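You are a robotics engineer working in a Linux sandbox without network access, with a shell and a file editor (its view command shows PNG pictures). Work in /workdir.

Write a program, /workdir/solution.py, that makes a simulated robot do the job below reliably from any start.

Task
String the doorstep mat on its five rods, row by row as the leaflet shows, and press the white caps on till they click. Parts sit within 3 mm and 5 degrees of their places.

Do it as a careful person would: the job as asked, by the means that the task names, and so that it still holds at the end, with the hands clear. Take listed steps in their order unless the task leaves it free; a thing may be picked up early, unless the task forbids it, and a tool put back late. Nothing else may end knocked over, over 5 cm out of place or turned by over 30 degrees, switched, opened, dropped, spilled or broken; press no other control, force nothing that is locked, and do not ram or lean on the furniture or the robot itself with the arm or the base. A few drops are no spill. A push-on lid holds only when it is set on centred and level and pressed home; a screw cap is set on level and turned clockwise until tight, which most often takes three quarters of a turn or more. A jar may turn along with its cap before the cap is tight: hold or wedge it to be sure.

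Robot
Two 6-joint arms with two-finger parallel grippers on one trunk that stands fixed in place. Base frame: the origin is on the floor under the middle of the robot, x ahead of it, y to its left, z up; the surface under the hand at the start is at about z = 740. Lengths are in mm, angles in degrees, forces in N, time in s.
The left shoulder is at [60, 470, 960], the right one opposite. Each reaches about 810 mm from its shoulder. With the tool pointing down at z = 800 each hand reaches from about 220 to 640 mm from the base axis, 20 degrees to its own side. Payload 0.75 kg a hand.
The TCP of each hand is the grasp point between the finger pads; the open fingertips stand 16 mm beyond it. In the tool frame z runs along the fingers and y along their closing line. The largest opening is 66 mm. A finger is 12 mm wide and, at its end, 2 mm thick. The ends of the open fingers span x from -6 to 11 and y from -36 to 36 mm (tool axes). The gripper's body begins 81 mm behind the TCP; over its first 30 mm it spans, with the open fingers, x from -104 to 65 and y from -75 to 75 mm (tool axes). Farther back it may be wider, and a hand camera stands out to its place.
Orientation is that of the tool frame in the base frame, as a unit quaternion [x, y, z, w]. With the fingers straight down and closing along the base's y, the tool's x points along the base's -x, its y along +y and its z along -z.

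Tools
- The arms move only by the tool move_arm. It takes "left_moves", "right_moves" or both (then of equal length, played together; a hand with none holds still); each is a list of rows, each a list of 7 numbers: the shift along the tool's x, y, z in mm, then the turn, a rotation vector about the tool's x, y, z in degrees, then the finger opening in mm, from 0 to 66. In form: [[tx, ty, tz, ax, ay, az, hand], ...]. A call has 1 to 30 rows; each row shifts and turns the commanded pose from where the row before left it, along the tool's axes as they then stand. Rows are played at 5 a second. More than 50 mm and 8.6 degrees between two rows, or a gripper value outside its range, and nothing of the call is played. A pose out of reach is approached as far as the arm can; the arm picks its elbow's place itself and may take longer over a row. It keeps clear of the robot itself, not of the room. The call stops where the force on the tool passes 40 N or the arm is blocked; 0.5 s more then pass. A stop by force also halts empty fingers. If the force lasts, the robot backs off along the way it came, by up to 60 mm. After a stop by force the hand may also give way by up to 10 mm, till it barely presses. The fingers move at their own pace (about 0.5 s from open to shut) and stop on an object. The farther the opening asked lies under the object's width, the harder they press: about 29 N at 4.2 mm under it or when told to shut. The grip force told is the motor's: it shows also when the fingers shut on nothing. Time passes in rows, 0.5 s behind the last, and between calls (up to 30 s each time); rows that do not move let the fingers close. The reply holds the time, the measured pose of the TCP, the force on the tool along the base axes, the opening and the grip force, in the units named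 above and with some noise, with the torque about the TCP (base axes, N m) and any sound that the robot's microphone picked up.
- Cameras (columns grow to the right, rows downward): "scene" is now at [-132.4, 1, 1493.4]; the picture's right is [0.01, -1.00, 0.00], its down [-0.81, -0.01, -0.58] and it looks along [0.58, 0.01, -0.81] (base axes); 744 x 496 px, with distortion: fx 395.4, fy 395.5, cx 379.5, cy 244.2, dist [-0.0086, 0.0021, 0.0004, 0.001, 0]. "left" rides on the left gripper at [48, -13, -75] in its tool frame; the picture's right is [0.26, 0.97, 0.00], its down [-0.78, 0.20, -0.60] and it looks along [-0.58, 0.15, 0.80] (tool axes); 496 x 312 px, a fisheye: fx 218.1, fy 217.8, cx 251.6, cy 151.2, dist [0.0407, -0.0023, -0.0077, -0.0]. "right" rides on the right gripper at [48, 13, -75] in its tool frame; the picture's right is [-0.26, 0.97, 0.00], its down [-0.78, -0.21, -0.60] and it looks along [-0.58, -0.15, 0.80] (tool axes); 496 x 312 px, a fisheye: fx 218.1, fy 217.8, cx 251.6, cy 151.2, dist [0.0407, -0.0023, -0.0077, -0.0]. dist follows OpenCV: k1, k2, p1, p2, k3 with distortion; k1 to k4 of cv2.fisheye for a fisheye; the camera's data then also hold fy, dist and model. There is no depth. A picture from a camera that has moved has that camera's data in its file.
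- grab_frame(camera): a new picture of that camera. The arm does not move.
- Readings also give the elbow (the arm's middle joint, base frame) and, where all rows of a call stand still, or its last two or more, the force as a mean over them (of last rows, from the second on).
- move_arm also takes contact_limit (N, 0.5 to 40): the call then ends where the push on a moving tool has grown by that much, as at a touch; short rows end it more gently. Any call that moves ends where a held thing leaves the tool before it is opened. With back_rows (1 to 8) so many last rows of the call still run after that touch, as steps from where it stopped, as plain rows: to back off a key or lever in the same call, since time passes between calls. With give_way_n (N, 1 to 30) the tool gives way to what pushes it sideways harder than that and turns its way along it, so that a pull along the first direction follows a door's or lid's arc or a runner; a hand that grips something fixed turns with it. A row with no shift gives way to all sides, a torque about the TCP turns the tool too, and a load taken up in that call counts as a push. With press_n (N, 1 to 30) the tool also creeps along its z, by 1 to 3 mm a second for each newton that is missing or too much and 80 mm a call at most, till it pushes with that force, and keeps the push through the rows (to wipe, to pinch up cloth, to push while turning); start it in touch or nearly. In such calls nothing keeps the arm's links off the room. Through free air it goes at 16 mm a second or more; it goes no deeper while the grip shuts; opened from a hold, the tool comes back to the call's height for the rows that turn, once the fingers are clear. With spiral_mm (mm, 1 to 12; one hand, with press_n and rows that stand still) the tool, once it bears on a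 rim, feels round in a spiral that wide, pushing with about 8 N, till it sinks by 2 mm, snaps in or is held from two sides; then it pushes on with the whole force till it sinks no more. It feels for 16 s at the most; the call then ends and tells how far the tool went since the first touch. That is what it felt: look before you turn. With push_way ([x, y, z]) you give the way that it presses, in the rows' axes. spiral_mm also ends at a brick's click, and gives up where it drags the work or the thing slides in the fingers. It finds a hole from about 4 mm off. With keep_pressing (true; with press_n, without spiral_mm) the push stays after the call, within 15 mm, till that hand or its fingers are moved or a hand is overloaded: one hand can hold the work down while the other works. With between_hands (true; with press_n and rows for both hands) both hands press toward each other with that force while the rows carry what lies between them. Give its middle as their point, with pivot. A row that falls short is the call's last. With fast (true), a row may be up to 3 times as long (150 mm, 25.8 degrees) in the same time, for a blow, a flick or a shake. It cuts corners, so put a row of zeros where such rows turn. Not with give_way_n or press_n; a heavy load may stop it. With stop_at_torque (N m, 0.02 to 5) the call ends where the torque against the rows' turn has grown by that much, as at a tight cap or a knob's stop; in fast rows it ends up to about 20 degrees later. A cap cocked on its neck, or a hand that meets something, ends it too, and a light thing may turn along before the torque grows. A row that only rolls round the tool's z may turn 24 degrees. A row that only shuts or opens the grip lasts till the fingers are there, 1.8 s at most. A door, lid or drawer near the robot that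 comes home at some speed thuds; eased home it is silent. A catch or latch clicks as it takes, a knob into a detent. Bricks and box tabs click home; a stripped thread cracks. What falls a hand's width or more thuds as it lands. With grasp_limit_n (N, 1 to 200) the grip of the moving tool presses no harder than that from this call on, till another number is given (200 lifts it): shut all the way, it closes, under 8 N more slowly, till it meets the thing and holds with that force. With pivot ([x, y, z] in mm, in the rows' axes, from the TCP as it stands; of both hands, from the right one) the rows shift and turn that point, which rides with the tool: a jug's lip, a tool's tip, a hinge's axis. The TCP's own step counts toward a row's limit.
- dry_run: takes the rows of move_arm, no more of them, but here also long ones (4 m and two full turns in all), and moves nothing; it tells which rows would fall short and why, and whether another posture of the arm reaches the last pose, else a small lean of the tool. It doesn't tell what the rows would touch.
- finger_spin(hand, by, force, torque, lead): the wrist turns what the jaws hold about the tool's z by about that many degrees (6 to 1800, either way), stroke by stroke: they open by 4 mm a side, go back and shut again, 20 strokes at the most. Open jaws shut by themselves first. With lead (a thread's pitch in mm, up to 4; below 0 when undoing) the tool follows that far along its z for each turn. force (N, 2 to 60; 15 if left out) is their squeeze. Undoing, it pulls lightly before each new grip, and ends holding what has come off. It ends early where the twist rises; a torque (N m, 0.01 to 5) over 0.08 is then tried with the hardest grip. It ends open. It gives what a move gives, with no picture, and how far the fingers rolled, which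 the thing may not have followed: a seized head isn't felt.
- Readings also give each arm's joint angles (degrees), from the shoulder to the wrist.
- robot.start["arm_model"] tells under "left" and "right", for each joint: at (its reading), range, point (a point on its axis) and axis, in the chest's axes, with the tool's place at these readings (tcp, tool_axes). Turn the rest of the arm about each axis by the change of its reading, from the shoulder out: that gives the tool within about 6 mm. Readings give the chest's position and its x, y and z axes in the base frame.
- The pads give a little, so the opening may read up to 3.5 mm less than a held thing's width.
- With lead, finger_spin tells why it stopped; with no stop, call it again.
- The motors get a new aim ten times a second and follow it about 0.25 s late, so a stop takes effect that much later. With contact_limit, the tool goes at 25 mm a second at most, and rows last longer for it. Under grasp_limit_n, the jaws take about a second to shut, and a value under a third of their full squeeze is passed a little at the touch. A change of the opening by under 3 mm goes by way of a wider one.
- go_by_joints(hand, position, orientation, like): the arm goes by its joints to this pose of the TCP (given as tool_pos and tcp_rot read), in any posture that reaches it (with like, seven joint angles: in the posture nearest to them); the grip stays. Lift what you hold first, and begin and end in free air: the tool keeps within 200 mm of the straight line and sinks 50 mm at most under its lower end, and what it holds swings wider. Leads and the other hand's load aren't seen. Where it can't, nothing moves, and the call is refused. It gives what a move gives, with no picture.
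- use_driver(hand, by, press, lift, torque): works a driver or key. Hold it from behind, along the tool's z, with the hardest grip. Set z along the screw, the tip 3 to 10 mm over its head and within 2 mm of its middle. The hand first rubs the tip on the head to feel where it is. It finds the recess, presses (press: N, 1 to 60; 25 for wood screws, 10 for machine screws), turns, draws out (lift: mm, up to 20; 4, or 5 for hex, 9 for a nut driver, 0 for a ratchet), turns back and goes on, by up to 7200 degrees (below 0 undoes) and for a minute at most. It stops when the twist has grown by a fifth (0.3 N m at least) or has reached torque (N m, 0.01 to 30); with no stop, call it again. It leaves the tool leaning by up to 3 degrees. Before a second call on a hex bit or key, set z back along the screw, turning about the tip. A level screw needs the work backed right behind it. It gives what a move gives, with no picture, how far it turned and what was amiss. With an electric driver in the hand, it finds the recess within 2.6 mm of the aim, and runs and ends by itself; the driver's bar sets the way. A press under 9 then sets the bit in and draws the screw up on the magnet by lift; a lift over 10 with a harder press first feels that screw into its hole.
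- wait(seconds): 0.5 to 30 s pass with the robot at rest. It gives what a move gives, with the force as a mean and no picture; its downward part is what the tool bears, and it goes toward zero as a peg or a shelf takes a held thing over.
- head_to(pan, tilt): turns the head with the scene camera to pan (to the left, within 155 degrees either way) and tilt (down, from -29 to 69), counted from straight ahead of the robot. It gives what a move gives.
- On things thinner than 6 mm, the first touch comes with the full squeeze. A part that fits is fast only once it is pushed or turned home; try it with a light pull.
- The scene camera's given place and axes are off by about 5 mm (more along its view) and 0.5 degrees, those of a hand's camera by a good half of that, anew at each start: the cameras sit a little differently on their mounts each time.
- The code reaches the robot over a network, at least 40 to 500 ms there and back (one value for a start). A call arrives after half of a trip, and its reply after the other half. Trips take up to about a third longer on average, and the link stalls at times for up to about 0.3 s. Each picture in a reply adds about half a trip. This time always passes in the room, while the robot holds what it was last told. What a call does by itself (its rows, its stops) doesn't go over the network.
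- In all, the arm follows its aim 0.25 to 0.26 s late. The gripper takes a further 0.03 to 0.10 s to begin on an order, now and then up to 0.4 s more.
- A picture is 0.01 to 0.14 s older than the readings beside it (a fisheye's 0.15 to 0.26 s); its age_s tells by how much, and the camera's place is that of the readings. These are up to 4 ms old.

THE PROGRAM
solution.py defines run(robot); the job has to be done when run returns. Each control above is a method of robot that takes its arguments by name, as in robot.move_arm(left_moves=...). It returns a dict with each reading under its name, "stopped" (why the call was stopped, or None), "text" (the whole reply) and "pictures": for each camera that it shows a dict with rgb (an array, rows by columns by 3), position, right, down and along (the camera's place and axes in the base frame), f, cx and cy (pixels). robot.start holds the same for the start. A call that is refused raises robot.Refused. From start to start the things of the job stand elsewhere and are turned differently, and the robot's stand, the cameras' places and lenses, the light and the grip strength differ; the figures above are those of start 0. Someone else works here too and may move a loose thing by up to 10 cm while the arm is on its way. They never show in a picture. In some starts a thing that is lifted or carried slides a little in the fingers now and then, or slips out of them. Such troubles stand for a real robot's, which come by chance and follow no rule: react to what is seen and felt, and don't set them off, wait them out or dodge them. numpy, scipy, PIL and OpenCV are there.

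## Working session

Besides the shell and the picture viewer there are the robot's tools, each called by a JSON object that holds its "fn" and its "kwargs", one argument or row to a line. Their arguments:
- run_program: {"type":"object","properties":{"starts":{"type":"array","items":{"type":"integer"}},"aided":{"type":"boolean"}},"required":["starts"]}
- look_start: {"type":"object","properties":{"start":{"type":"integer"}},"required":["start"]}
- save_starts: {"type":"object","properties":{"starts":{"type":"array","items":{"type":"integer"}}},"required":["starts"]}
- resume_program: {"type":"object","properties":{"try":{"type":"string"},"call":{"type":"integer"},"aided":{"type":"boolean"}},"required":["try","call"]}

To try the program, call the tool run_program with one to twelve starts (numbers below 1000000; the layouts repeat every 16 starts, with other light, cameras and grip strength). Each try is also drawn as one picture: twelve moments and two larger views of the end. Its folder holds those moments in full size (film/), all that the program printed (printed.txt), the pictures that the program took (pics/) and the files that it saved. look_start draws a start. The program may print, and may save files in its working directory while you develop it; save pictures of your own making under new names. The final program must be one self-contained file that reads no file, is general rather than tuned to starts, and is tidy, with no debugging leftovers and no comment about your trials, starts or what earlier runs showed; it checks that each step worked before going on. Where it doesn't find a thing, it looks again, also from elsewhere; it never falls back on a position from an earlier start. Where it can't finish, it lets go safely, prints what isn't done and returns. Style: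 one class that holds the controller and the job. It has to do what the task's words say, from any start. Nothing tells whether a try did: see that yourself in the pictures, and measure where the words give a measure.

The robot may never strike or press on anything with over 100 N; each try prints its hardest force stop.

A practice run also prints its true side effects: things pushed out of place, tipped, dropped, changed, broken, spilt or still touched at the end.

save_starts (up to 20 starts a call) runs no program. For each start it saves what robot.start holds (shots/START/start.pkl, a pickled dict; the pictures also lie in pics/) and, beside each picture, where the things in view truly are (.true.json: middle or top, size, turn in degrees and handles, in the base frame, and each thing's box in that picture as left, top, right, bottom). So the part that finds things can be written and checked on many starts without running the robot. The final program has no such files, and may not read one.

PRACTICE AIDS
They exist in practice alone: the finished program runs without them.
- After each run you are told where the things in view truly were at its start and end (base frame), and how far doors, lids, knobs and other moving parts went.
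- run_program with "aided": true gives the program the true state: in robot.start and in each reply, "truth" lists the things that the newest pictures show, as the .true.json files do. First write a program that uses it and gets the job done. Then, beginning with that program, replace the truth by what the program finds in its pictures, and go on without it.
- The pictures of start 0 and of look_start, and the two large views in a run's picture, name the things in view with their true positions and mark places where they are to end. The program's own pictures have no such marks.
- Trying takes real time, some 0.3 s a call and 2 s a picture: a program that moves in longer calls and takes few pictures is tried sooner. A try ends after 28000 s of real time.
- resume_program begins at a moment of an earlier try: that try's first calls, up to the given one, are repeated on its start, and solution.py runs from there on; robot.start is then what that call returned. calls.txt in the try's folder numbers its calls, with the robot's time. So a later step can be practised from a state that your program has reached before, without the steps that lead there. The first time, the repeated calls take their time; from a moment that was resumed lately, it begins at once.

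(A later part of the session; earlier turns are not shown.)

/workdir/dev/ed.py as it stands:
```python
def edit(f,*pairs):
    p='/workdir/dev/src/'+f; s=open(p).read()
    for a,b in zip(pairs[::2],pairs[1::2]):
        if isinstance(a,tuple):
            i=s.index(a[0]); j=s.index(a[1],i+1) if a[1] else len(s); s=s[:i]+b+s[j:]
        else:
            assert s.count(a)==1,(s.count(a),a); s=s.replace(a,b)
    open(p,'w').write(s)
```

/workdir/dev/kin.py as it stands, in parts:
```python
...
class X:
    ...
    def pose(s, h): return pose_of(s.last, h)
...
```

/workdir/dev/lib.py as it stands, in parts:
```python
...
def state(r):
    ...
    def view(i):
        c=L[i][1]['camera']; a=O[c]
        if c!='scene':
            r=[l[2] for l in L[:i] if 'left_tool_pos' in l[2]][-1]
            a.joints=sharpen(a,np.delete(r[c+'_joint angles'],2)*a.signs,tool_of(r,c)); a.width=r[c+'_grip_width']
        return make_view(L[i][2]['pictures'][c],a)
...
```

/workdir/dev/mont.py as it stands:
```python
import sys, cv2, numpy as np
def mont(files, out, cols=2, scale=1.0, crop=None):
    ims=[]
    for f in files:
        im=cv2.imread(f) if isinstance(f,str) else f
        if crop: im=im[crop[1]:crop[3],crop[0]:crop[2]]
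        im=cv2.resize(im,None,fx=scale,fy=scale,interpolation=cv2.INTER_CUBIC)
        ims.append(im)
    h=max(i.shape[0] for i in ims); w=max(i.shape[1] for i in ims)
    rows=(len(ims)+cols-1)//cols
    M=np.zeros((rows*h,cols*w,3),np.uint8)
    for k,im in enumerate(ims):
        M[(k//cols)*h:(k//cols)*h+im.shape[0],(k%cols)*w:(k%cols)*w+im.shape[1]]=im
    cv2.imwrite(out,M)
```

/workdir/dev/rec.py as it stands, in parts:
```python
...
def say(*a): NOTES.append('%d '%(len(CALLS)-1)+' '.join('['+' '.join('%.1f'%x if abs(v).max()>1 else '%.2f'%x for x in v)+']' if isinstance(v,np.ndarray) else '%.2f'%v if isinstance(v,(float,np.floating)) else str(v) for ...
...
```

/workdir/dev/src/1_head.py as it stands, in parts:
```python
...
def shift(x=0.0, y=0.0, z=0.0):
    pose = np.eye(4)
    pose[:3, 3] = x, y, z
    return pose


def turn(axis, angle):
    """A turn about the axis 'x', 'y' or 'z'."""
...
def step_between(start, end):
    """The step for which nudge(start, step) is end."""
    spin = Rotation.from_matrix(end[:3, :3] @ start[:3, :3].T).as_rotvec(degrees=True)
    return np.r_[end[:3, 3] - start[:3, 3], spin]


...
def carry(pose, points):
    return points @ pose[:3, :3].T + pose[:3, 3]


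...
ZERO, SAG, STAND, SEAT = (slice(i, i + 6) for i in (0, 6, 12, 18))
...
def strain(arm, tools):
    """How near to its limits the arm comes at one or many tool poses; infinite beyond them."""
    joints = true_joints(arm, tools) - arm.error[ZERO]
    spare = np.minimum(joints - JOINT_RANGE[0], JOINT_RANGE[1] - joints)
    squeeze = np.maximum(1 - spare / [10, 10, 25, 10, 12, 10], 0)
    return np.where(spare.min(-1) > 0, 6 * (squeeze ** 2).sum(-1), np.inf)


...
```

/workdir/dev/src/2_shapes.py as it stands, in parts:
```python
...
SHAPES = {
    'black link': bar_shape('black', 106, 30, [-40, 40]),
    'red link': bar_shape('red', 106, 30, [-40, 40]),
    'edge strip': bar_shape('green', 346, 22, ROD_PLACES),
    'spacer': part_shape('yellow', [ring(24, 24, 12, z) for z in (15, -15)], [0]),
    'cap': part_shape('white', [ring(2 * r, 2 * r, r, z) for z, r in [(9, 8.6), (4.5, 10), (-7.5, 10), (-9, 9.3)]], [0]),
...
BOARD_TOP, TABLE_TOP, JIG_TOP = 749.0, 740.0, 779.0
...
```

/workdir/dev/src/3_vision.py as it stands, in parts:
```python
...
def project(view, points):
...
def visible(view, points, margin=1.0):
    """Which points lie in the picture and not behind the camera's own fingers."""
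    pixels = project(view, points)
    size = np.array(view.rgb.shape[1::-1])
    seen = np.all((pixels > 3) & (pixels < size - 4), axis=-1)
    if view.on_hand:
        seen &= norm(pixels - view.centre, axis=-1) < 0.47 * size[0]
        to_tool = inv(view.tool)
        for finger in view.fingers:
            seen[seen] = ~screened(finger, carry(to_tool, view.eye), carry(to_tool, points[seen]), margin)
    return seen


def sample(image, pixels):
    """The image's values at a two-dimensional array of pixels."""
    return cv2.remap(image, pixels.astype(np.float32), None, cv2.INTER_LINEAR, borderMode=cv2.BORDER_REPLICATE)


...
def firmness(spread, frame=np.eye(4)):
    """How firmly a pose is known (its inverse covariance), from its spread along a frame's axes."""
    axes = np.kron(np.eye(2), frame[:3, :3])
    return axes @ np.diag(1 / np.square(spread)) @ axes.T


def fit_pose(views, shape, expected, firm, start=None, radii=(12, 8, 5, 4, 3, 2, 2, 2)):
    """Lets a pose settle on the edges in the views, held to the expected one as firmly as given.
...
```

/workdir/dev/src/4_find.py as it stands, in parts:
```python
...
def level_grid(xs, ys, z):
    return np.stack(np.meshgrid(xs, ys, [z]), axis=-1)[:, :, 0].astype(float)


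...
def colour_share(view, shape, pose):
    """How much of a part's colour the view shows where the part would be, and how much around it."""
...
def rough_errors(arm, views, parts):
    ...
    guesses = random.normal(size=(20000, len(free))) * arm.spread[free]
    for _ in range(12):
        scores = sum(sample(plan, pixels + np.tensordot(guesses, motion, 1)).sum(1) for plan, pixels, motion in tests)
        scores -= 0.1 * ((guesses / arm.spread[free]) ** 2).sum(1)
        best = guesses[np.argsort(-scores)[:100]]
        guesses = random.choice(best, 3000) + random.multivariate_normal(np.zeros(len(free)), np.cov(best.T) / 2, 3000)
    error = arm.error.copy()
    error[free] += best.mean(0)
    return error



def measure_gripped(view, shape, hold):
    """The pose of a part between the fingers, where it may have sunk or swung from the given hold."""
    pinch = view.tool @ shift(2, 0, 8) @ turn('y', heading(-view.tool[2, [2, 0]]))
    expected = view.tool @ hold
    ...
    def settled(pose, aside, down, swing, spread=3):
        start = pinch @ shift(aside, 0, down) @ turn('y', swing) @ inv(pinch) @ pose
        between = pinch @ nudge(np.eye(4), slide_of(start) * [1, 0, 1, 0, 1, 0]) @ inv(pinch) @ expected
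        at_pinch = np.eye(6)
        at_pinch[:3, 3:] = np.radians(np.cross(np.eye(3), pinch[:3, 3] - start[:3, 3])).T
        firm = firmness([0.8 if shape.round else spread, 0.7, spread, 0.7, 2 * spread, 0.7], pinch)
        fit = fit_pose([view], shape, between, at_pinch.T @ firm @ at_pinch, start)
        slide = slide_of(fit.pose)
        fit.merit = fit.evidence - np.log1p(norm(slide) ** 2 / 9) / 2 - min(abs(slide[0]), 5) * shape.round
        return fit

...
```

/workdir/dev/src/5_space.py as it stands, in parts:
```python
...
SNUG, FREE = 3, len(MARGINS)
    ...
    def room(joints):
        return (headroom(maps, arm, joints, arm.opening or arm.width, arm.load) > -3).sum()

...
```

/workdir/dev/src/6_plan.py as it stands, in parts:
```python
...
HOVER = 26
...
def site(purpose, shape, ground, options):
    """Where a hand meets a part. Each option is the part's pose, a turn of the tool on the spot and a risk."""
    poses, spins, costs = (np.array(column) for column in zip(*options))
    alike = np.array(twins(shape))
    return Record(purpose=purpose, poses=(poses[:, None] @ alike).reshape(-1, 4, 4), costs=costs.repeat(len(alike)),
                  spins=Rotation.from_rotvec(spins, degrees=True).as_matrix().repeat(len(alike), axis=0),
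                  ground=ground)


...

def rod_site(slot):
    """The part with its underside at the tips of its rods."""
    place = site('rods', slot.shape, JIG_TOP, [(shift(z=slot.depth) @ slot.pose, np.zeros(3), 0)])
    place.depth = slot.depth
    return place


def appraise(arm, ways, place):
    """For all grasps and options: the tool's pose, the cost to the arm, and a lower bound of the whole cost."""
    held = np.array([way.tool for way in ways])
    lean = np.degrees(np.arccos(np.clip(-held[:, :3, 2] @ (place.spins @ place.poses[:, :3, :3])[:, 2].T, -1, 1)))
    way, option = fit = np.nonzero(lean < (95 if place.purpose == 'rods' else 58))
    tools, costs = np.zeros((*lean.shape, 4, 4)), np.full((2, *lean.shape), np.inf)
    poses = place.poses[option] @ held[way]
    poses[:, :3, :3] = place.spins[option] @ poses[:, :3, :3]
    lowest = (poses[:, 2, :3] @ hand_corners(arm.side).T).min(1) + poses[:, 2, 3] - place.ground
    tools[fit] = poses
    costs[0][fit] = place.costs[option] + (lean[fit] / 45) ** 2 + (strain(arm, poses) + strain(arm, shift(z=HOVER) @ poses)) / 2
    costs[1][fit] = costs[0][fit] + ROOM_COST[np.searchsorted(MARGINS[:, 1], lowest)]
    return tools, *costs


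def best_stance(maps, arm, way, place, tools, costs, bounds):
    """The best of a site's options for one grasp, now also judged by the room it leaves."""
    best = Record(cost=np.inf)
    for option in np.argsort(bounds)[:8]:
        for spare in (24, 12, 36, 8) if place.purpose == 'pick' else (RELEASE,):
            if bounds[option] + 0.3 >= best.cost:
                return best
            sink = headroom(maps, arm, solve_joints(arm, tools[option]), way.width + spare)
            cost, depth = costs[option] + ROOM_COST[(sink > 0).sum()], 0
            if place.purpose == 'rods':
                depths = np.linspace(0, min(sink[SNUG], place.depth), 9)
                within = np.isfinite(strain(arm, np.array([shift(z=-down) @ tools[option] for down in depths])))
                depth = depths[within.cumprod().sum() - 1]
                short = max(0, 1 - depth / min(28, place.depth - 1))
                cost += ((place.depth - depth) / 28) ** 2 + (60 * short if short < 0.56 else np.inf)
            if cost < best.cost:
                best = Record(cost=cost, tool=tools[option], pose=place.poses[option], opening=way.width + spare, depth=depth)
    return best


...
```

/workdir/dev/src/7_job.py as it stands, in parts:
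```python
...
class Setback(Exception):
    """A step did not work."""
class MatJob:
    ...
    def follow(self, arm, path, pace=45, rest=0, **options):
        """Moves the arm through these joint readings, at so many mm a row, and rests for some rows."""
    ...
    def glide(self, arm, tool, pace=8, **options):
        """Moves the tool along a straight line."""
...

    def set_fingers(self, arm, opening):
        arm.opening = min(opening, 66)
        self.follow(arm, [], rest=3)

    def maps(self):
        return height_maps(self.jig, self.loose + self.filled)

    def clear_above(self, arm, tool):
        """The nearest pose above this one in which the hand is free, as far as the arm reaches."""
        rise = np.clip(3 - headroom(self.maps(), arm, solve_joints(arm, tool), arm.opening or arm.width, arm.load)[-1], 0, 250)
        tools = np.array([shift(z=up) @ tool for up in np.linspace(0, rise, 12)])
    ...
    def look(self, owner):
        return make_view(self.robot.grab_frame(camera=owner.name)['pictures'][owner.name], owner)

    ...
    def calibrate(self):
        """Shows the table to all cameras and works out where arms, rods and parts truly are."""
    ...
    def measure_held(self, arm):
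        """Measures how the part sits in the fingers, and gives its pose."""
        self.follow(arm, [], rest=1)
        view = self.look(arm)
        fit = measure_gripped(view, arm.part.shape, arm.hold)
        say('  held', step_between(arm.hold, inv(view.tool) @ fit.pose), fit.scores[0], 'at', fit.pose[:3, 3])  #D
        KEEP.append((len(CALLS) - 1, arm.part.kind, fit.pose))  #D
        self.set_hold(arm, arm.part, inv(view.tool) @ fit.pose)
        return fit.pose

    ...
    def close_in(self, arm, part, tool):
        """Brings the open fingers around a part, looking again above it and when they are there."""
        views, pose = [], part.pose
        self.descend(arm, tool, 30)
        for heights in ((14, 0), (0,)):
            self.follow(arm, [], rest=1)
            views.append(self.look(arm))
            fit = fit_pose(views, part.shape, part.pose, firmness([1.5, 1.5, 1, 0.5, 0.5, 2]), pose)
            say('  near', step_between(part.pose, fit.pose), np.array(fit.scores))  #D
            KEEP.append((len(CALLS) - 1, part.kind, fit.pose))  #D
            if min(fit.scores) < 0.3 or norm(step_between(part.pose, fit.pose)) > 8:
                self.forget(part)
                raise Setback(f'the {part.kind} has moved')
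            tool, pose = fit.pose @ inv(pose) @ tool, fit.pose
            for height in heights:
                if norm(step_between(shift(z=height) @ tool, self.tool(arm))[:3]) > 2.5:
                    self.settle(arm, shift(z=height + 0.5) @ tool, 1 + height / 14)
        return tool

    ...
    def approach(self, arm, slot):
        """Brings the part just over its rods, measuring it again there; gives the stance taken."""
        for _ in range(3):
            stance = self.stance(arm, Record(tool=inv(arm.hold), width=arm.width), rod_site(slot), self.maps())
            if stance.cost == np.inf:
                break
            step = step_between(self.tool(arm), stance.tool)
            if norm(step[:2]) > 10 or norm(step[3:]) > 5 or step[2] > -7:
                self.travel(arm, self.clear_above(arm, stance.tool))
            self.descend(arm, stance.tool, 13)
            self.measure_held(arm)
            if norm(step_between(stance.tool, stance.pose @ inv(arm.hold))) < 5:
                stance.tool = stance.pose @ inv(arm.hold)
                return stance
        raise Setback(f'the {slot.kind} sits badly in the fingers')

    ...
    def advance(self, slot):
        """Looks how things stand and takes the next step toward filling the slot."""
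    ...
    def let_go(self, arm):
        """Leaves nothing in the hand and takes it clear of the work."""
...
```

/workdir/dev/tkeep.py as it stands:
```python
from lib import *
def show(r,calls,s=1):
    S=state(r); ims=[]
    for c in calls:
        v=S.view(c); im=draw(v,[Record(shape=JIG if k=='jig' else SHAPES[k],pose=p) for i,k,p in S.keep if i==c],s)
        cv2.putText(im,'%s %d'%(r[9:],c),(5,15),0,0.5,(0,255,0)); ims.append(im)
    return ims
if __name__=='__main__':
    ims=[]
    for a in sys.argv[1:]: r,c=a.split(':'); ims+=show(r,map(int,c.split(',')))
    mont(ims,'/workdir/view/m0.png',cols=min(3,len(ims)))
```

```bash
cd /workdir/dev; awk '$1>=658 && $1<=693' ../runs/016_start48/log.txt | cut -c1-150; python tkeep.py 016_start48:661,672,677 016_start49:659,664 016_start52:926
```

```text
658   changes [0.08 0.08 0.09]
658   sits red link scene [0.30 0.20 0.97] 0.73 1.00
659   changes [0.08 0.08 0.09]
659   sits edge strip scene [-0.04 -0.04 -0.18] 0.38 0.00
660     travel [464.9 -17.0 817.4] miss [0.7 -5.4 -9.7 -1.1 0.4 -0.1] w 66.00
661   inspect edge strip [484.4 17.7 760.6] [-0.53 -0.01 0.61] up 1.00 [0.90] 1.00
661 PLAN 5 edge strip [484.4 17.7 760.6] right 27.01 rest [0.0 0.0 17.7] lean 34 34 depth 0 t 1067
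662     glide [0.0 0.0 8.0] miss [-0.9 -0.3 -3.6 -0.3 0.3 -0.0] F [-0.1 -0.3 -3.3] w 46.90 q3 82.39
663     travel [484.4 17.8 839.5] miss [-0.1 -0.4 3.8 -0.1 -0.2 0.3] w 46.90
664     glide [0.1 0.4 -30.0] miss [-0.5 1.1 -3.6 0.0 0.5 -0.0] F [-5.3 -5.1 2.2] w 46.90 q3 67.01
666   near [-0.47 -0.15 0.48 0.13 0.12 -0.03] [0.87]
667     glide [-0.1 -1.4 -16.5] miss [2.5 2.0 3.6 0.3 -0.1 -0.3] F [-0.2 0.3 2.5] w 46.90 q3 66.95
668     glide [-2.5 -2.0 -3.6] miss [0.3 -0.1 -1.9 0.2 -0.0 -0.3] F [2.5 2.0 1.7] w 46.90 q3 67.99
669     glide [-0.3 0.1 -12.1] miss [-0.9 -1.5 1.2 -0.3 -0.0 0.1] F [-4.1 -5.0 3.5] w 46.90 q3 68.14
670     glide [0.9 1.5 -1.2] miss [0.0 0.2 -1.2 -0.2 -0.2 0.2] F [-7.4 -8.6 2.8] w 46.90 q3 67.45
672   near [-0.55 -0.12 0.33 0.06 0.13 -0.08] [0.87 0.91]
673   gripped 28.10 23.20
674     glide [0.0 0.0 208.6] miss [2.9 -4.6 -11.6 -0.8 1.2 -0.7] F [-0.4 0.9 -7.3] w 23.80 q3 53.18
675     glide [0.0 0.0 15.2] miss [-0.21 -0.33 -0.46 -0.01 0.03 -0.05] F [-0.9 0.9 -6.9] w 23.80 q3 50.69
677   held [3.1 0.9 3.2 -0.4 28.9 0.1] 0.31 at [480.5 14.5 968.8]
678     glide [0.0 0.0 77.6] miss [2.8 -1.2 9.6 0.8 -0.7 -0.8] F [-8.4 -7.2 -6.4] w 23.80 q3 21.88
679     travel [410.3 -12.7 888.6] miss [-0.4 -0.9 -1.2 0.2 0.1 0.3] w 23.80
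680     glide [0.4 0.9 -30.0] miss [-0.1 -1.1 2.6 -0.0 -0.0 -0.0] F [1.9 1.1 2.0] w 23.80 q3 83.31
681     glide [0.1 1.1 -30.0] miss [0.7 1.8 2.1 0.2 -0.1 0.0] F [2.0 0.0 2.2] w 23.80 q3 83.51
682     glide [-0.7 -1.8 -30.0] miss [0.3 1.3 0.0 0.2 -0.1 0.2] F [1.3 2.0 2.2] w 23.80 q3 83.97
683     glide [-0.3 -1.3 -11.2] miss [-0.09 -0.92 -0.43 -0.19 -0.12 -0.16] F [1.2 0.5 1.8] w 23.80 q3 84.49
684     glide [0.1 0.9 -6.6] miss [-1.4 -1.8 -2.9 -0.2 0.4 -0.0] F [-5.5 -5.1 2.6] w 23.80 q3 84.47
685     glide [1.4 1.8 -0.6] miss [1.1 0.4 0.6 0.0 -0.2 -0.3] F [-3.5 -4.6 2.1] w 23.40 q3 84.12
687     glide [0.0 0.0 11.6] miss [1.2 0.7 0.5 0.2 -0.3 -0.2] F [5.4 5.5 -5.0] w 35.60 q3 84.08
688     travel [250.0 -520.0 1050.0] miss [-0.9 -0.4 -0.1 1.1 -0.2 0.1] w 35.60
689   changes [0.05 0.07 0.08]
689   sits edge strip scene [-0.16 -0.04 -0.79] 0.39 0.01
689   found edge strip [412.5 -8.5 760.0] 0.70 scene
691     travel [412.5 -62.1 805.0] miss [-1.6 -2.3 -7.8 -0.8 0.4 0.1] w 65.30
692   inspect edge strip [411.5 -7.6 760.4] [-0.98 0.87 0.43] up 1.00 [0.77] 1.00
692 PLAN 5 edge strip [411.5 -7.6 760.4] right 6.06 rods [-10.0 0.0 11.5] lean 50 49 depth 35 t 1132
693     glide [0.0 0.0 17.2] miss [1.4 0.2 0.9 -0.0 -0.3 -0.1] F [5.0 4.7 -5.4] w 47.50 q3 100.39
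```

View /workdir/view/m0.png

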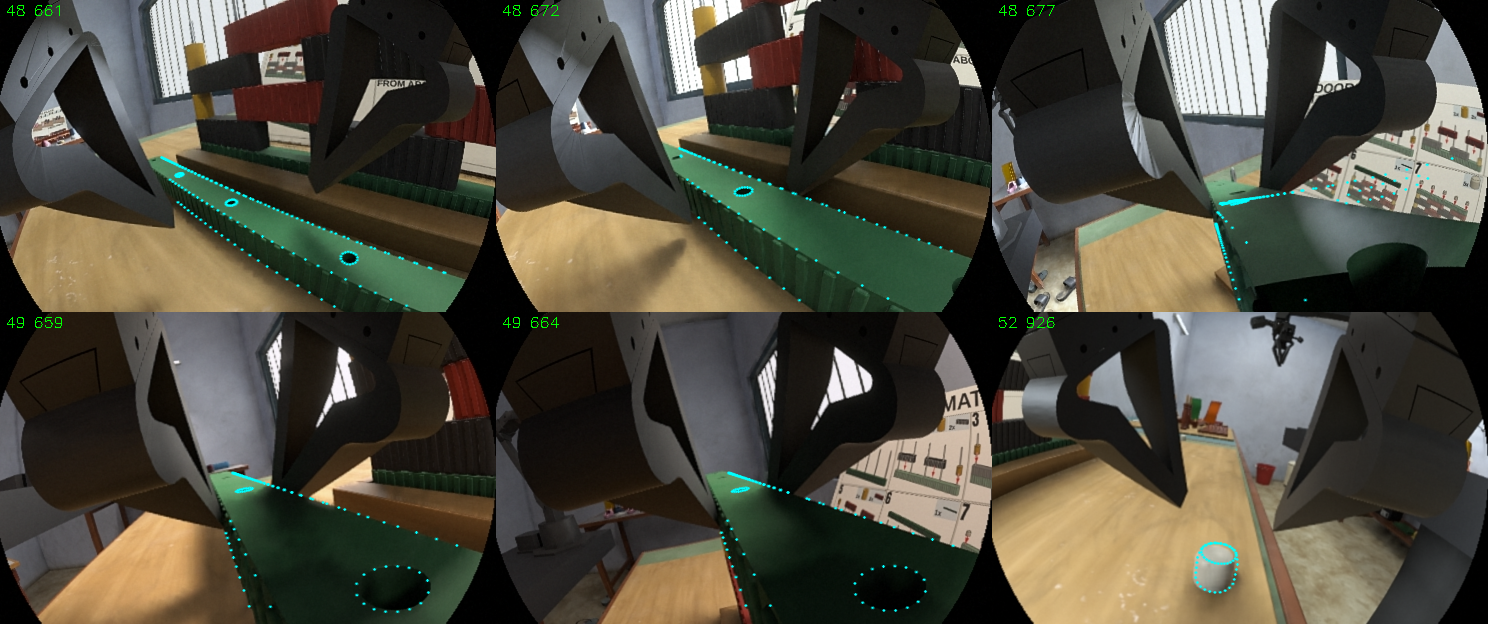

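```bash
cd /workdir/dev; export OMP_NUM_THREADS=1; cat > t.py <<'E'
from lib import *
S=state('016_start58')
v=S.view(777); pose=[p for i,k,p in S.keep if i==777][0]
print('eye',carry(inv(pose),v.eye), S.O['right'].error[SEAT])
P=carry(pose,level_grid(np.arange(-173,173,.25),np.arange(-10,10,2.),11).reshape(-1,3))
uv=project(v,P); ok=visible(v,P); P=P[ok]; uv=uv[ok]
g=sample(v.smooth,uv[None])[0][:,1]; d=(P-v.eye)@v.pose[:3,2]
for a in range(10,44,2): m=(d>=a)&(d<a+2); print(a,m.sum(),g[m].mean().round(1) if m.any() else '',end='; ')
print()
S=state('016_start52'); p0=[p for i,k,p in S.keep if i==922][0]; v=S.view(926)
for sp in (1.5,2.5,4):
    for sz in (1,2):
        f=fit_pose([v],SHAPES['cap'],p0,firmness([sp,sp,sz,.5,.5,2])); print(sp,sz,step_between(p0,f.pose)[:3],f.scores,colour_share(v,SHAPES['cap'],f.pose))
print([t['centre'] for t in S.L[926][2]['truth'] if t['name']=='rod cap'], S.jig[:3,3])
E
python t.py; cat exp4.py
```

```text
eye [-90.95  10.8   19.2 ] [ 3.62 -1.19 -1.11 -0.1  -0.33  0.03]
10 66 15.1; 12 80 25.1; 14 81 24.7; 16 81 27.2; 18 82 30.3; 20 81 29.2; 22 81 29.7; 24 81 29.8; 26 81 30.2; 28 81 28.6; 30 81 29.6; 32 81 30.6; 34 81 31.9; 36 81 33.0; 38 81 33.0; 40 81 33.7; 42 82 34.8; 
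1.5 1 [ 2.    0.38 -0.24] [np.float64(0.23414159553727096)] [np.float32(0.99147564), np.float32(0.2857143)]
1.5 2 [ 3.08  0.04 -1.81] [np.float64(0.4687129117872145)] [np.float32(1.0), np.float32(0.2857143)]
2.5 1 [ 3.13  1.17 -0.42] [np.float64(0.36332255018501064)] [np.float32(0.9999427), np.float32(0.2857143)]
2.5 2 [ 3.2   0.12 -1.81] [np.float64(0.4785248841233438)] [np.float32(1.0), np.float32(0.2857143)]
4 1 [ 3.25  1.63 -0.44] [np.float64(0.3985312179418903)] [np.float32(1.0), np.float32(0.2857143)]
4 2 [ 3.23  0.18 -1.77] [np.float64(0.47933553722699085)] [np.float32(1.0), np.float32(0.2857143)]
[[512.0, -512.0, 749.0], [377.0, 75.0, 758.0], [606.0, 193.0, 931.0]] [600.9   33.67 778.68]
def SHOWS(a):
    eye=np.array([-132,0,1493.]); out=[]
    for axis,sg in ((0,1),(1,1),(1,-1),(2,1),(0,-1)):
        best=(1e9,None)
        for x,y,z in product((200,260,320),(40,120,200),(1080,1150,1220)):
            p=np.array([x,y,z],float); d=sg*unit(eye-p); u=unit(np.cross(d,Z)); w=np.cross(d,u)
            for ang in np.radians(range(0,360,15)):
                e=u*np.cos(ang)+w*np.sin(ang); R=np.roll(np.array([d,e,np.cross(d,e)]),axis,0).T
                T=shift(*p); T[:3,:3]=R; T=T@shift(z=80)
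                c=strain(a,T)+norm(eye-p)/100
                if c<best[0]: best=(c,T)
        if best[1] is not None: out.append(best[1])
    return out
def MAIN(job):
    job.calibrate(); a=job.arms[0]; a.opening=36
    for T in SHOWS(a):
        try: job.follow(a,[solve_joints(a,T)],rest=3); job.look(job.head)
        except Setback: pass
    job.survey()
    for s in (40,60,80,100):
        part=[p for p in job.loose if p.kind=='edge strip'][0]
        way=[w for w in grasps('edge strip') if abs(w.tool[0,3]+s)<1 and abs(w.tool[2,2]+np.cos(np.radians(25)))<1e-3 and abs(w.cost-0.5-(s/25)**2)<1e-3][0]
        job.inspect(a,part,pointing(-90,20))
        src=pick_site(part); take=best_stance(job.maps(),a,way,src,*[x[0] for x in appraise(a,[way],src)])
        say('PLAN',s); job.pick(part,Record(arm=a,take=take,way=way)); T=job.tool(a)
        job.glide(a,shift(z=25)@T,14,rest=10); job.measure_held(a)
        job.glide(a,T,5); job.release(a); part.patch=None; job.loose.append(part)
    job.survey()
```

```bash
cd /workdir/dev; export OMP_NUM_THREADS=1; cp -r src /tmp/src016; python - <<'E'
from ed import edit
edit('3_vision.py',"        seen &= norm(pixels - view.centre, axis=-1) < 0.47 * size[0]\n",
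"        seen &= (norm(pixels - view.centre, axis=-1) < 0.47 * size[0]) & (norm(points - view.eye, axis=-1) > 18)\n")
edit('4_find.py',"""    return error



def measure_gripped(view, shape, hold):
    \"\"\"The pose of a part between the fingers, where it may have sunk or swung from the given hold.\"\"\"
""","""    return error


def measure_gripped(view, shape, hold, *more_views):
    \"\"\"The pose of a part between the view's fingers, where it may have sunk or swung from the given hold.\"\"\"
""","fit = fit_pose([view], shape, between,","fit = fit_pose([view, *more_views], shape, between,")
edit('1_head.py',"6 * (squeeze ** 2).sum(-1)","(6 * squeeze ** 2 + 24 * squeeze ** 8).sum(-1)")
edit('6_plan.py',("def rod_site(slot):","def appraise"),'''def rod_site(slot, grade=SNUG):
    """The part with its underside at the tips of its rods, to go down them with this grade of room."""
    place = site('rods', slot.shape, JIG_TOP, [(shift(z=slot.depth) @ slot.pose, np.zeros(3), 0)])
    place.depth, place.grade, place.swings = slot.depth, grade, (-8, 8) if slot.shape.round else ()
    return place


''',"                  ground=ground)","                  ground=ground, swings=())",
"    costs[0][fit] = place.costs[option] + (lean[fit] / 45) ** 2 + (strain(arm, poses) + strain(arm, shift(z=HOVER) @ poses)) / 2\n",
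"""    strains = [strain(arm, poses), strain(arm, shift(z=HOVER) @ poses)]
    strains += [np.minimum(strain(arm, shift(z=HOVER) @ poses @ turn('y', swing)), 10) for swing in place.swings]
    costs[0][fit] = place.costs[option] + (lean[fit] / 45) ** 2 + sum(strains) / 2
""","min(sink[SNUG], place.depth)","min(sink[place.grade], place.depth)")
edit('7_job.py',"rod_site(slot), self.maps())","rod_site(slot, SNUG - 1), self.maps())",
"firmness([1.5, 1.5, 1, 0.5, 0.5, 2])","firmness([2, 2, 2, 0.5, 0.5, 2])",
("    def set_fingers","    def maps"),'''    def set_fingers(self, arm, opening):
        """Opens or shuts the fingers and waits till they stand still."""
        arm.opening = min(opening, 66)
        for rest in (3, 1, 1, 1):
            before = arm.width
            self.follow(arm, [], rest=rest)
            if min(abs(arm.width - before), abs(arm.width - arm.opening)) < 0.6:
                break

''',
'''        """Measures how the part sits in the fingers, and gives its pose."""''','''        """Measures how the part sits in the fingers, and gives its pose. Only the head sees the strip's ends."""''',
"        fit = measure_gripped(view, arm.part.shape, arm.hold)\n",
"""        more_views = [self.look(self.head)] if arm.part.kind == 'edge strip' else []
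        fit = measure_gripped(view, arm.part.shape, arm.hold, *more_views)
""","fit.scores[0], 'at', fit.pose[:3, 3])  #D","np.array(fit.scores), 'at', fit.pose[:3, 3])  #D",
"        KEEP.append((len(CALLS) - 1, arm.part.kind, fit.pose))  #D\n","        KEEP.extend((len(CALLS) - len(fit.seen) + i, arm.part.kind, p) for i, p in enumerate(fit.seen))  #D\n")
E
cat > exp5.py <<'E'
def MAIN(job):
    job.calibrate(); slot=job.open[12]
    job.open=[slot]+job.open[:12]+job.open[13:]
    feed=job.feed; n=[0]
    def feed2(arm,tool,slot):
        ok=feed(arm,tool,slot); say('FEED',ok)
        if ok:
            n[0]+=1; job.glide(arm,shift(z=20)@tool); raise Setback('again')
        return ok
    job.feed=feed2
    for i in range(6):
        if n[0]>=2: break
        try: job.advance(slot)
        except Setback as e: say('SETBACK',e)
    for arm in job.arms: job.let_go(arm)
E
cat tplan.py; python build.py exp5.py
```

```text
from lib import *
import time
from multiprocessing import Pool
JIGS={4:(606,33),6:(556,183),7:(556,83),9:(556,33),14:(506,-17)}
def layout(s):
    jig=shift(*JIGS.get(s,(556,-17)),779)@turn('z',90); P=[]
    for t in shot_truth(s):
        if t['name'] in KIND:
            k=KIND[t['name']]; P.append(Record(kind=k,shape=SHAPES[k],pose=shift(*t['centre'])@turn('z',t['yaw'])@turn('x',t['tilt']*(t['tilt']>25))))
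    return jig,P
def desc(m):
    lean=lambda T:np.degrees(np.arccos(-T[2,2]))
    return '%s%.0f(l%.0f/%.0f s%.0f q%.0f%s)'%(m.arm.name[0].upper(),m.cost,lean(m.take.tool),lean(m.give.tool),-m.way.tool[0,3],solve_joints(m.arm,m.give.tool)[2],' f%.0f'%(m.target.depth-m.give.depth) if m.target.purpose=='rods' else ' @%d,%d'%tuple(m.give.pose[:2,3]))
def one(s):
    arms=[Record(name=n,side=g,shoulder=shift(60,470*g,960),error=NO_ERROR) for n,g in (('left',1),('right',-1))]
    jig,P=layout(s); done=[]; o='%d: '%s; t=time.time()
    for slot in mat_slots(jig):
        C=sorted([p for p in P if p.kind==slot.kind],key=lambda p:gap(p,Record(shape=SHAPES['edge strip'],pose=jig@shift(y=-30))))
        if not C: break
        p=C[0]; o+=' '+slot.kind[0]+':'
        for i in range(3):
            m=plan_move(arms,jig,p,slot,[u for u in P if u is not p]+done)
            if m.cost==np.inf: o+='FAIL%s'%p.pose[:2,3]; break
            o+=desc(m)
            if m.target.purpose=='rods': break
            p.pose=m.target.poses[0]
        P=[u for u in P if u is not p]; done.append(slot)
    return o+' t%.0f'%(time.time()-t)
if __name__=='__main__':
    for o in Pool(2).imap(one,map(int,sys.argv[1:])): print(o,flush=True)
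1603 lines
```

{"fn": "run_program", "kwargs": {
  "starts": [58,48,55,61],
  "aided": true
}}

```text
start 58: the program ran to its end; ended at 320 s after 162 calls; force stops 0; side effects: none; picture: runs/017_start58/film.png
truly, at the start (base frame, mm): black mat link middle [464.0, -21.0, 764.0], turned -53.0 degrees; black mat link middle [674.0, 371.0, 764.0], turned -29.0 degrees; round spacer middle [452.0, 278.0, 764.0], turned 115.0 degrees; red mat link middle [344.0, -360.0, 764.0], turned -107.0 degrees; red mat link middle [524.0, -481.0, 764.0], turned 151.0 degrees; round spacer middle [444.0, 91.0, 764.0], turned -33.0 degrees; black mat link middle [488.0, 114.0, 764.0], turned -90.0 degrees; black mat link middle [518.0, 481.0, 752.0], turned -5.0 degrees; round spacer middle [469.0, 338.0, 764.0], turned 167.0 degrees; red mat link middle [452.0, -181.0, 764.0], turned -116.0 degrees; red mat link middle [649.0, -486.0, 764.0], turned 52.0 degrees; round spacer middle [348.0, 352.0, 764.0], turned -95.0 degrees; long edge strip middle [331.0, 32.0, 760.0], turned 82.0 degrees; rod cap middle [285.0, -341.0, 753.0], turned -12.0 degrees; rod cap middle [425.0, -347.0, 758.0], turned -48.0 degrees; rod cap middle [450.0, -283.0, 758.0], turned 73.0 degrees
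truly, at the end (base frame, mm): black mat link middle [464.0, -21.0, 764.0], turned -53.0 degrees; black mat link middle [674.0, 371.0, 764.0], turned -29.0 degrees; round spacer middle [452.0, 278.0, 764.0], turned 115.0 degrees; red mat link middle [344.0, -360.0, 764.0], turned -107.0 degrees; red mat link middle [524.0, -481.0, 764.0], turned 151.0 degrees; round spacer middle [444.0, 91.0, 764.0], turned -33.0 degrees; black mat link middle [488.0, 114.0, 764.0], turned -90.0 degrees; black mat link middle [518.0, 481.0, 752.0], turned -5.0 degrees; round spacer middle [469.0, 338.0, 764.0], turned 167.0 degrees; red mat link middle [452.0, -181.0, 764.0], turned -116.0 degrees; red mat link middle [649.0, -486.0, 764.0], turned 52.0 degrees; round spacer middle [348.0, 352.0, 764.0], turned -96.0 degrees; long edge strip middle [367.0, -16.0, 760.0], turned 90.0 degrees; rod cap middle [285.0, -341.0, 753.0], turned -12.0 degrees; rod cap middle [425.0, -347.0, 758.0], turned -48.0 degrees; rod cap middle [450.0, -283.0, 758.0], turned 73.0 degrees
filled 0 setbacks 2 cpu 60

start 48: the program ran to its end; ended at 337 s after 205 calls; force stops 0; side effects: none; picture: runs/017_start48/film.png
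truly, at the start (base frame, mm): black mat link middle [392.0, 174.0, 764.0], turned -12.0 degrees; black mat link middle [345.0, 262.0, 764.0], turned -40.0 degrees; round spacer middle [358.0, 472.0, 755.0], turned -46.0 degrees; red mat link middle [313.0, -248.0, 764.0], turned -118.0 degrees; red mat link middle [665.0, -311.0, 764.0], turned -67.0 degrees; round spacer middle [556.0, 247.0, 764.0], turned -109.0 degrees; black mat link middle [569.0, 305.0, 764.0], turned 13.0 degrees; black mat link middle [687.0, 262.0, 764.0], turned -53.0 degrees; round spacer middle [562.0, 466.0, 755.0], turned 136.0 degrees; red mat link middle [357.0, -45.0, 764.0], turned 119.0 degrees; red mat link middle [543.0, -387.0, 764.0], turned 42.0 degrees; round spacer middle [598.0, 413.0, 764.0], turned -80.0 degrees; long edge strip middle [481.0, 13.0, 760.0], turned 88.0 degrees; rod cap middle [336.0, -469.0, 758.0], turned -17.0 degrees; rod cap middle [441.0, -391.0, 758.0], turned 74.0 degrees; rod cap middle [443.0, -508.0, 749.0], turned 115.0 degrees
truly, at the end (base frame, mm): black mat link middle [380.0, 176.0, 764.0], turned -9.0 degrees; black mat link middle [345.0, 262.0, 764.0], turned -40.0 degrees; round spacer middle [358.0, 472.0, 755.0], turned -46.0 degrees; red mat link middle [313.0, -248.0, 764.0], turned -119.0 degrees; red mat link middle [665.0, -311.0, 764.0], turned -67.0 degrees; round spacer middle [556.0, 247.0, 764.0], turned -109.0 degrees; black mat link middle [569.0, 305.0, 764.0], turned 12.0 degrees; black mat link middle [687.0, 262.0, 764.0], turned -53.0 degrees; round spacer middle [562.0, 466.0, 755.0], turned 136.0 degrees; red mat link middle [357.0, -45.0, 764.0], turned 119.0 degrees; red mat link middle [543.0, -387.0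, 764.0], turned 42.0 degrees; round spacer middle [598.0, 413.0, 764.0], turned -80.0 degrees; long edge strip middle [450.0, -57.0, 760.0], turned 90.0 degrees; rod cap middle [336.0, -469.0, 758.0], turned -17.0 degrees; rod cap middle [441.0, -391.0, 758.0], turned 74.0 degrees; rod cap middle [443.0, -508.0, 749.0], turned 115.0 degrees
filled 0 setbacks 3 cpu 24

start 55: the program ran to its end; ended at 372 s after 195 calls; force stops 0; side effects: none; picture: runs/017_start55/film.png
truly, at the start (base frame, mm): black mat link middle [476.0, 338.0, 764.0], turned 37.0 degrees; black mat link middle [617.0, 119.0, 764.0], turned -80.0 degrees; round spacer middle [333.0, 371.0, 764.0], turned 21.0 degrees; red mat link middle [622.0, -412.0, 752.0], turned -9.0 degrees; red mat link middle [494.0, -399.0, 762.0], turned -110.0 degrees; round spacer middle [391.0, 356.0, 764.0], turned 102.0 degrees; black mat link middle [636.0, 343.0, 764.0], turned -159.0 degrees; black mat link middle [387.0, 572.0, 761.0], turned 149.0 degrees; round spacer middle [400.0, 465.0, 764.0], turned -116.0 degrees; red mat link middle [506.0, -202.0, 764.0], turned -90.0 degrees; red mat link middle [318.0, -222.0, 764.0], turned 78.0 degrees; round spacer middle [487.0, 489.0, 764.0], turned 165.0 degrees; long edge strip middle [396.0, 83.0, 760.0], turned -90.0 degrees; rod cap middle [380.0, -281.0, 758.0], turned 9.0 degrees; rod cap middle [416.0, -235.0, 758.0], turned 170.0 degrees; rod cap middle [490.0, -293.0, 758.0], turned -179.0 degrees
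truly, at the end (base frame, mm): black mat link middle [476.0, 338.0, 764.0], turned 37.0 degrees; black mat link middle [617.0, 119.0, 764.0], turned -80.0 degrees; round spacer middle [333.0, 371.0, 764.0], turned 21.0 degrees; red mat link middle [622.0, -412.0, 752.0], turned -9.0 degrees; red mat link middle [494.0, -399.0, 762.0], turned -110.0 degrees; round spacer middle [391.0, 356.0, 764.0], turned 102.0 degrees; black mat link middle [636.0, 343.0, 764.0], turned -159.0 degrees; black mat link middle [387.0, 572.0, 761.0], turned 149.0 degrees; round spacer middle [400.0, 465.0, 764.0], turned -116.0 degrees; red mat link middle [506.0, -202.0, 764.0], turned -90.0 degrees; red mat link middle [318.0, -222.0, 764.0], turned 78.0 degrees; round spacer middle [487.0, 489.0, 764.0], turned 165.0 degrees; long edge strip middle [367.0, 80.0, 760.0], turned -90.0 degrees; rod cap middle [380.0, -281.0, 758.0], turned 9.0 degrees; rod cap middle [416.0, -235.0, 758.0], turned 170.0 degrees; rod cap middle [490.0, -293.0, 758.0], turned -179.0 degrees
filled 0 setbacks 5 cpu 31

start 61: the program ran to its end; ended at 264 s after 165 calls; force stops 0; side effects: none; picture: runs/017_start61/film.png
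truly, at the start (base frame, mm): black mat link middle [449.0, 232.0, 764.0], turned 13.0 degrees; black mat link middle [443.0, 327.0, 764.0], turned 76.0 degrees; round spacer middle [344.0, 441.0, 764.0], turned -116.0 degrees; red mat link middle [616.0, -490.0, 763.0], turned 115.0 degrees; red mat link middle [483.0, -308.0, 764.0], turned 4.0 degrees; round spacer middle [506.0, 443.0, 764.0], turned 106.0 degrees; black mat link middle [626.0, 458.0, 763.0], turned -94.0 degrees; black mat link middle [687.0, 280.0, 764.0], turned 95.0 degrees; round spacer middle [304.0, 149.0, 764.0], turned 120.0 degrees; red mat link middle [338.0, -25.0, 764.0], turned -79.0 degrees; red mat link middle [608.0, -330.0, 764.0], turned 2.0 degrees; round spacer middle [461.0, 524.0, 755.0], turned 98.0 degrees; long edge strip middle [440.0, -38.0, 760.0], turned -94.0 degrees; rod cap middle [398.0, -367.0, 758.0], turned -26.0 degrees; rod cap middle [449.0, -454.0, 758.0], turned -72.0 degrees; rod cap middle [476.0, -407.0, 758.0], turned -90.0 degrees
truly, at the end (base frame, mm): black mat link middle [449.0, 232.0, 764.0], turned 13.0 degrees; black mat link middle [443.0, 327.0, 764.0], turned 76.0 degrees; round spacer middle [344.0, 441.0, 764.0], turned -116.0 degrees; red mat link middle [616.0, -491.0, 763.0], turned 115.0 degrees; red mat link middle [483.0, -308.0, 764.0], turned 4.0 degrees; round spacer middle [506.0, 443.0, 764.0], turned 106.0 degrees; black mat link middle [626.0, 458.0, 763.0], turned -94.0 degrees; black mat link middle [687.0, 280.0, 764.0], turned 95.0 degrees; round spacer middle [304.0, 149.0, 764.0], turned 120.0 degrees; red mat link middle [338.0, -25.0, 764.0], turned -79.0 degrees; red mat link middle [608.0, -330.0, 764.0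], turned 2.0 degrees; round spacer middle [461.0, 524.0, 755.0], turned 98.0 degrees; long edge strip middle [448.0, -16.0, 760.0], turned -90.0 degrees; rod cap middle [398.0, -367.0, 758.0], turned -26.0 degrees; rod cap middle [449.0, -454.0, 758.0], turned -72.0 degrees; rod cap middle [476.0, -407.0, 758.0], turned -90.0 degrees
filled 0 setbacks 2 cpu 22
```

```bash
cd /workdir/dev; export OMP_NUM_THREADS=1; python tplan.py 4 9 10 0 7; cd ../runs; for d in 017*; do echo $d; grep -E "PLAN|held|probe|SETB|gripped|FEED|Error" $d/log.txt | cut -c1-120; done
```

```text
4:  b:L6(l43/43 s20 q40 f11) b:L32(l34/57 s20 q104 @376,193)L6(l25/90 s10 q73 f34) s:L7(l10/10 s-4 q55 @456,33)R2(l40/40 s-8 q66 f0) s:L1(l30/30 s2 q64 f0) r:R27(l15/15 s-0 q64 @456,-46)L21(l50/50 s40 q31 f80) r:R13(l50/50 s40 q36 f0) b:L3(l43/43 s20 q40 f0) b:L22(l20/56 s-20 q65 @456,-86)R5(l15/90 s-0 q68 f0) s:L7(l10/10 s-4 q55 @456,33)R2(l40/40 s-8 q66 f0) s:L1(l30/30 s2 q64 f0) r:R18(l0/0 s-0 q60 @456,-86)L13(l50/50 s40 q31 f20) r:R7(l50/50 s40 q36 f0) e:L33(l0/53 s-0 q70 @456,-6)R13(l15/90 s40 q68 f0) c:R8(l0/0 s-2 q59 @416,-46)L3(l30/30 s5 q65 f0) c:R9(l0/0 s-2 q59 @416,-46)L3(l40/40 s4 q63 f0) c:R12(l50/50 s10 q35 f0) t10
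9:  b:L9(l44/43 s40 q66 f0) b:R19(l50/50 s40 q45 f104) s:L7(l10/10 s-4 q59 @446,33)R1(l30/30 s2 q69 f11) s:L1(l20/20 s-5 q66 f18) r:R9(l0/0 s10 q53 @446,-47)L4(l43/43 s10 q47 f32) r:R3(l35/35 s20 q45 f27) b:L1(l25/25 s-0 q47 f14) b:L11(l50/50 s40 q39 f39) s:L6(l10/10 s-4 q59 @446,33)R1(l30/30 s2 q69 f0) s:L1(l20/20 s-5 q60 f0) r:R7(l0/0 s10 q53 @446,-47)L2(l43/43 s-0 q46 f0) r:R2(l43/43 s-0 q49 f0) e:L3(l50/50 s-0 q41 f0) c:R8(l0/0 s-2 q61 @406,-46)L2(l20/20 s-7 q61 f0) c:R8(l0/0 s-2 q61 @406,-46)L3(l30/30 s5 q67 f0) c:R6(l50/50 s8 q53 f0) t5
10:  b:L5(l25/25 s40 q44 f38) b:L18(l15/15 s-20 q50 @406,-16)R8(l43/43 s10 q43 f62) s:R2(l40/40 s-8 q76 f0) s:L1(l30/30 s2 q72 f0) r:R16(l50/50 s40 q35 f80) r:R3(l25/25 s10 q45 f38) b:L2(l35/35 s-0 q45 f15) b:L8(l21/90 s-0 q64 f12) s:L6(l0/0 s-2 q54 @406,23)R1(l20/20 s-5 q63 f0) s:L1(l30/30 s2 q72 f0) r:R10(l50/50 s40 q35 f20) r:R1(l25/25 s10 q45 f0) e:R5(l50/50 s10 q39 f0) c:R8(l0/0 s-2 q65 @406,-56)L3(l20/20 s-7 q59 f0) c:R10(l50/50 s6 q43 f0) c:R3(l12/40 s8 q58 f0) t4
0:  b:L3(l43/43 s20 q57 f11) b:L12(l0/0 s-0 q87 @366,103)R8(l43/43 s10 q43 f62) s:L6(l0/0 s-2 q88 @366,103)R1(l30/30 s2 q79 f11) s:L1(l30/30 s2 q72 f0) r:R16(l19/15 s-0 q56 @406,23)L7(l50/50 s-0 q37 f47) r:R3(l25/25 s10 q45 f38) b:L2(l35/35 s-0 q45 f15) b:L7(l0/0 s-0 q87 @366,103)R2(l43/43 s10 q44 f8) s:L6(l0/0 s1 q77 @366,63)R1(l20/20 s-5 q63 f0) s:L1(l30/30 s2 q72 f0) r:R8(l50/50 s40 q35 f20) r:R2(l20/20 s-20 q42 f0) e:R23(l23/20 s-0 q74 @406,-16)R4(l50/50 s10 q39 f0) c:R8(l0/0 s-2 q65 @406,-56)L3(l20/20 s-7 q59 f0) c:R10(l50/50 s6 q43 f0) c:R4(l40/40 s4 q56 f0) t9
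7:  b:L22(l35/35 s40 q66 f0) b:L9(l43/43 s10 q38 f62) s:L13(l50/50 s-15 q34 f0) s:L1(l20/20 s-5 q60 f18) r:R8(l0/0 s-0 q88 @326,-77)L3(l25/25 s20 q44 f35) r:R3(l43/43 s20 q40 f0) b:L0(l15/15 s-0 q49 f7) b:L3(l43/43 s10 q39 f8) s:L11(l50/50 s8 q36 f29) s:L0(l10/10 s-4 q63 f0) r:R7(l0/0 s-0 q88 @326,-77)L1(l35/35 s-0 q50 f0) r:R8(l5/90 s-0 q75 f0) e:L2(l43/43 s-0 q49 f0) c:R7(l0/0 s-2 q55 @366,3)L1(l0/0 s-2 q45 f0) c:R8(l0/0 s-2 q58 @406,-36)L2(l20/20 s3 q63 f0) c:R13(l50/50 s10 q35 f0) t8
017_start48
81 PLAN 5 edge strip [485.8 0.1 760.4] right 13.88 rods [-20.0 0.0 16.5] lean 49 49 depth 35 t 141
100   gripped 24.80 23.20
105   held [9.7 0.4 2.7 -0.1 31.6 0.1] [0.43 0.30] at [489.3 -9.9 961.2]
105 SETBACK the edge strip sits badly in the fingers
120 PLAN 5 edge strip [450.0 30.2 760.7] right 5.39 rods [-10.0 0.0 11.5] lean 49 49 depth 35 t 214
131   gripped 23.40 23.20
136   held [-1.2 0.3 -0.4 0.3 0.4 0.3] [0.57 0.73] at [450.3 27.6 817.5]
142   held [0.31 0.22 -0.28 0.03 -0.20 -0.06] [0.63 0.67] at [560.1 -12.6 953.4]
142   probe (0, 0) 3.58 35.00
150   held [-0.06 0.22 -0.26 -0.14 -0.06 0.06] [0.61 0.72] at [560.3 -11.7 930.6]
150 FEED True
151 SETBACK again
164 PLAN 5 edge strip [452.7 -50.8 760.1] right 5.78 rods [-20.0 0.0 11.5] lean 50 49 depth 35 t 280
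176   gripped 23.40 23.20
180   held [-0.51 0.24 -0.55 -0.20 -0.32 0.12] [0.72 0.74] at [454.6 -52.3 781.7]
185   held [-0.09 0.23 -0.19 -0.25 0.03 0.16] [0.67 0.66] at [561.9 -11.1 958.1]
185   probe (0, 0) 2.01 35.00
194   held [-0.19 0.13 -0.14 -0.20 0.00 -0.02] [0.68 0.71] at [560.7 -11.3 929.6]
194 FEED True
195 SETBACK again
017_start55
81 PLAN 5 edge strip [396.4 84.5 760.6] left 2.35 rods [0.0 0.0 12.2] lean 43 43 depth 35 t 169
93   gripped 23.80 23.20
94 SETBACK the edge strip slipped out of the fingers
95 STOP ['stopped in row 1 (left hand): the held thing left the tool; the commanded pose is now the measured one']
95 SETBACK the left arm stopped: stopped in row 1 (left hand): the held thing left the tool; the commanded pose is now t
100 PLAN 5 edge strip [399.0 84.4 760.2] left 2.35 rods [0.0 0.0 12.2] lean 43 43 depth 35 t 207
105 SETBACK the edge strip has moved
110 PLAN 5 edge strip [378.5 156.9 760.6] left 2.34 rods [0.0 0.0 12.2] lean 43 43 depth 35 t 232
121   gripped 23.80 23.20
125   held [0.4 -0.5 -1.1 -0.1 0.0 0.1] [0.70 0.71] at [380.3 157.5 814.9]
129   held [-0.25 0.00 -0.67 -0.08 -0.14 0.17] [0.73 0.64] at [557.7 85.8 961.1]
129   probe (0, 0) 0.98 35.00
140   held [-0.01 -0.06 -0.17 -0.08 -0.08 0.14] [0.70 0.60] at [557.3 85.0 930.2]
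140 FEED True
141 SETBACK again
154 PLAN 5 edge strip [366.6 84.0 760.3] left 2.34 rods [0.0 0.0 12.2] lean 43 43 depth 35 t 307
166   gripped 23.80 23.20
170   held [0.02 -0.51 -0.95 -0.13 -0.23 -0.16] [0.71 0.72] at [368.7 84.0 786.0]
175   held [-0.38 -0.06 -0.54 0.10 -0.30 0.31] [0.74 0.65] at [557.8 85.1 955.7]
175   probe (0, 0) 0.96 35.00
185   held [-0.13 -0.08 -0.32 -0.08 -0.26 0.22] [0.72 0.61] at [557.4 84.9 929.0]
185 FEED True
186 SETBACK again
017_start58
81 PLAN 5 edge strip [331.0 33.5 760.4] right 5.12 rods [-10.0 0.0 11.5] lean 49 49 depth 35 t 175
91   gripped 23.80 23.20
95   held [-1.7 0.2 0.2 1.8 -0.1 1.3] [0.57 0.68] at [331.3 32.6 783.1]
100   held [0.35 -0.05 -0.20 0.21 0.25 0.12] [0.45 0.62] at [557.1 -15.4 955.7]
100   probe (0, 0) 2.31 35.00
111   held [0.65 0.39 -0.99 -0.09 0.26 0.02] [0.52 0.60] at [555.1 -16.8 927.9]
111 FEED True
112 SETBACK again
125 PLAN 5 edge strip [368.4 -15.3 760.1] right 3.70 rods [0.0 0.0 11.5] lean 50 49 depth 35 t 263
136   gripped 23.50 23.20
140   held [-0.97 0.47 0.12 0.07 0.10 -0.01] [0.60 0.68] at [369.7 -16.6 783.1]
145   held [-0.29 0.07 0.15 0.21 -0.03 -0.18] [0.55 0.64] at [556.8 -16.1 948.0]
145   probe (0, 0) 2.17 35.00
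152   held [-0.31 -0.03 -0.02 0.10 -0.04 -0.24] [0.60 0.54] at [556.0 -16.2 930.1]
152 FEED True
153 SETBACK again
017_start61
81 PLAN 5 edge strip [437.9 -40.8 760.7] right 3.75 rods [-10.0 0.0 11.5] lean 49 49 depth 35 t 144
93   gripped 23.40 23.20
97   held [-0.51 -0.04 0.60 0.10 0.20 0.22] [0.66 0.71] at [437.0 -41.6 782.6]
102   held [-0.05 -0.08 0.13 -0.06 -0.02 0.11] [0.66 0.70] at [554.0 -20.7 957.6]
102   probe (0, 0) 1.73 35.00
111   held [-0.13 -0.07 -0.04 -0.18 0.01 -0.06] [0.69 0.66] at [553.9 -19.3 931.5]
111 FEED True
112 SETBACK again
124 PLAN 5 edge strip [445.9 -20.0 760.8] right 3.75 rods [-10.0 0.0 11.5] lean 49 49 depth 35 t 207
135   gripped 23.40 23.20
139   held [-0.73 -0.03 0.42 0.31 0.19 0.22] [0.64 0.73] at [446.9 -21.1 783.1]
145   held [0.12 -0.09 0.06 0.08 0.12 0.25] [0.62 0.70] at [553.7 -19.3 953.1]
145   probe (0, 0) 1.56 35.00
155   held [-0.11 -0.10 0.01 -0.03 0.02 -0.07] [0.63 0.61] at [554.2 -20.5 930.1]
155 FEED True
156 SETBACK again
```

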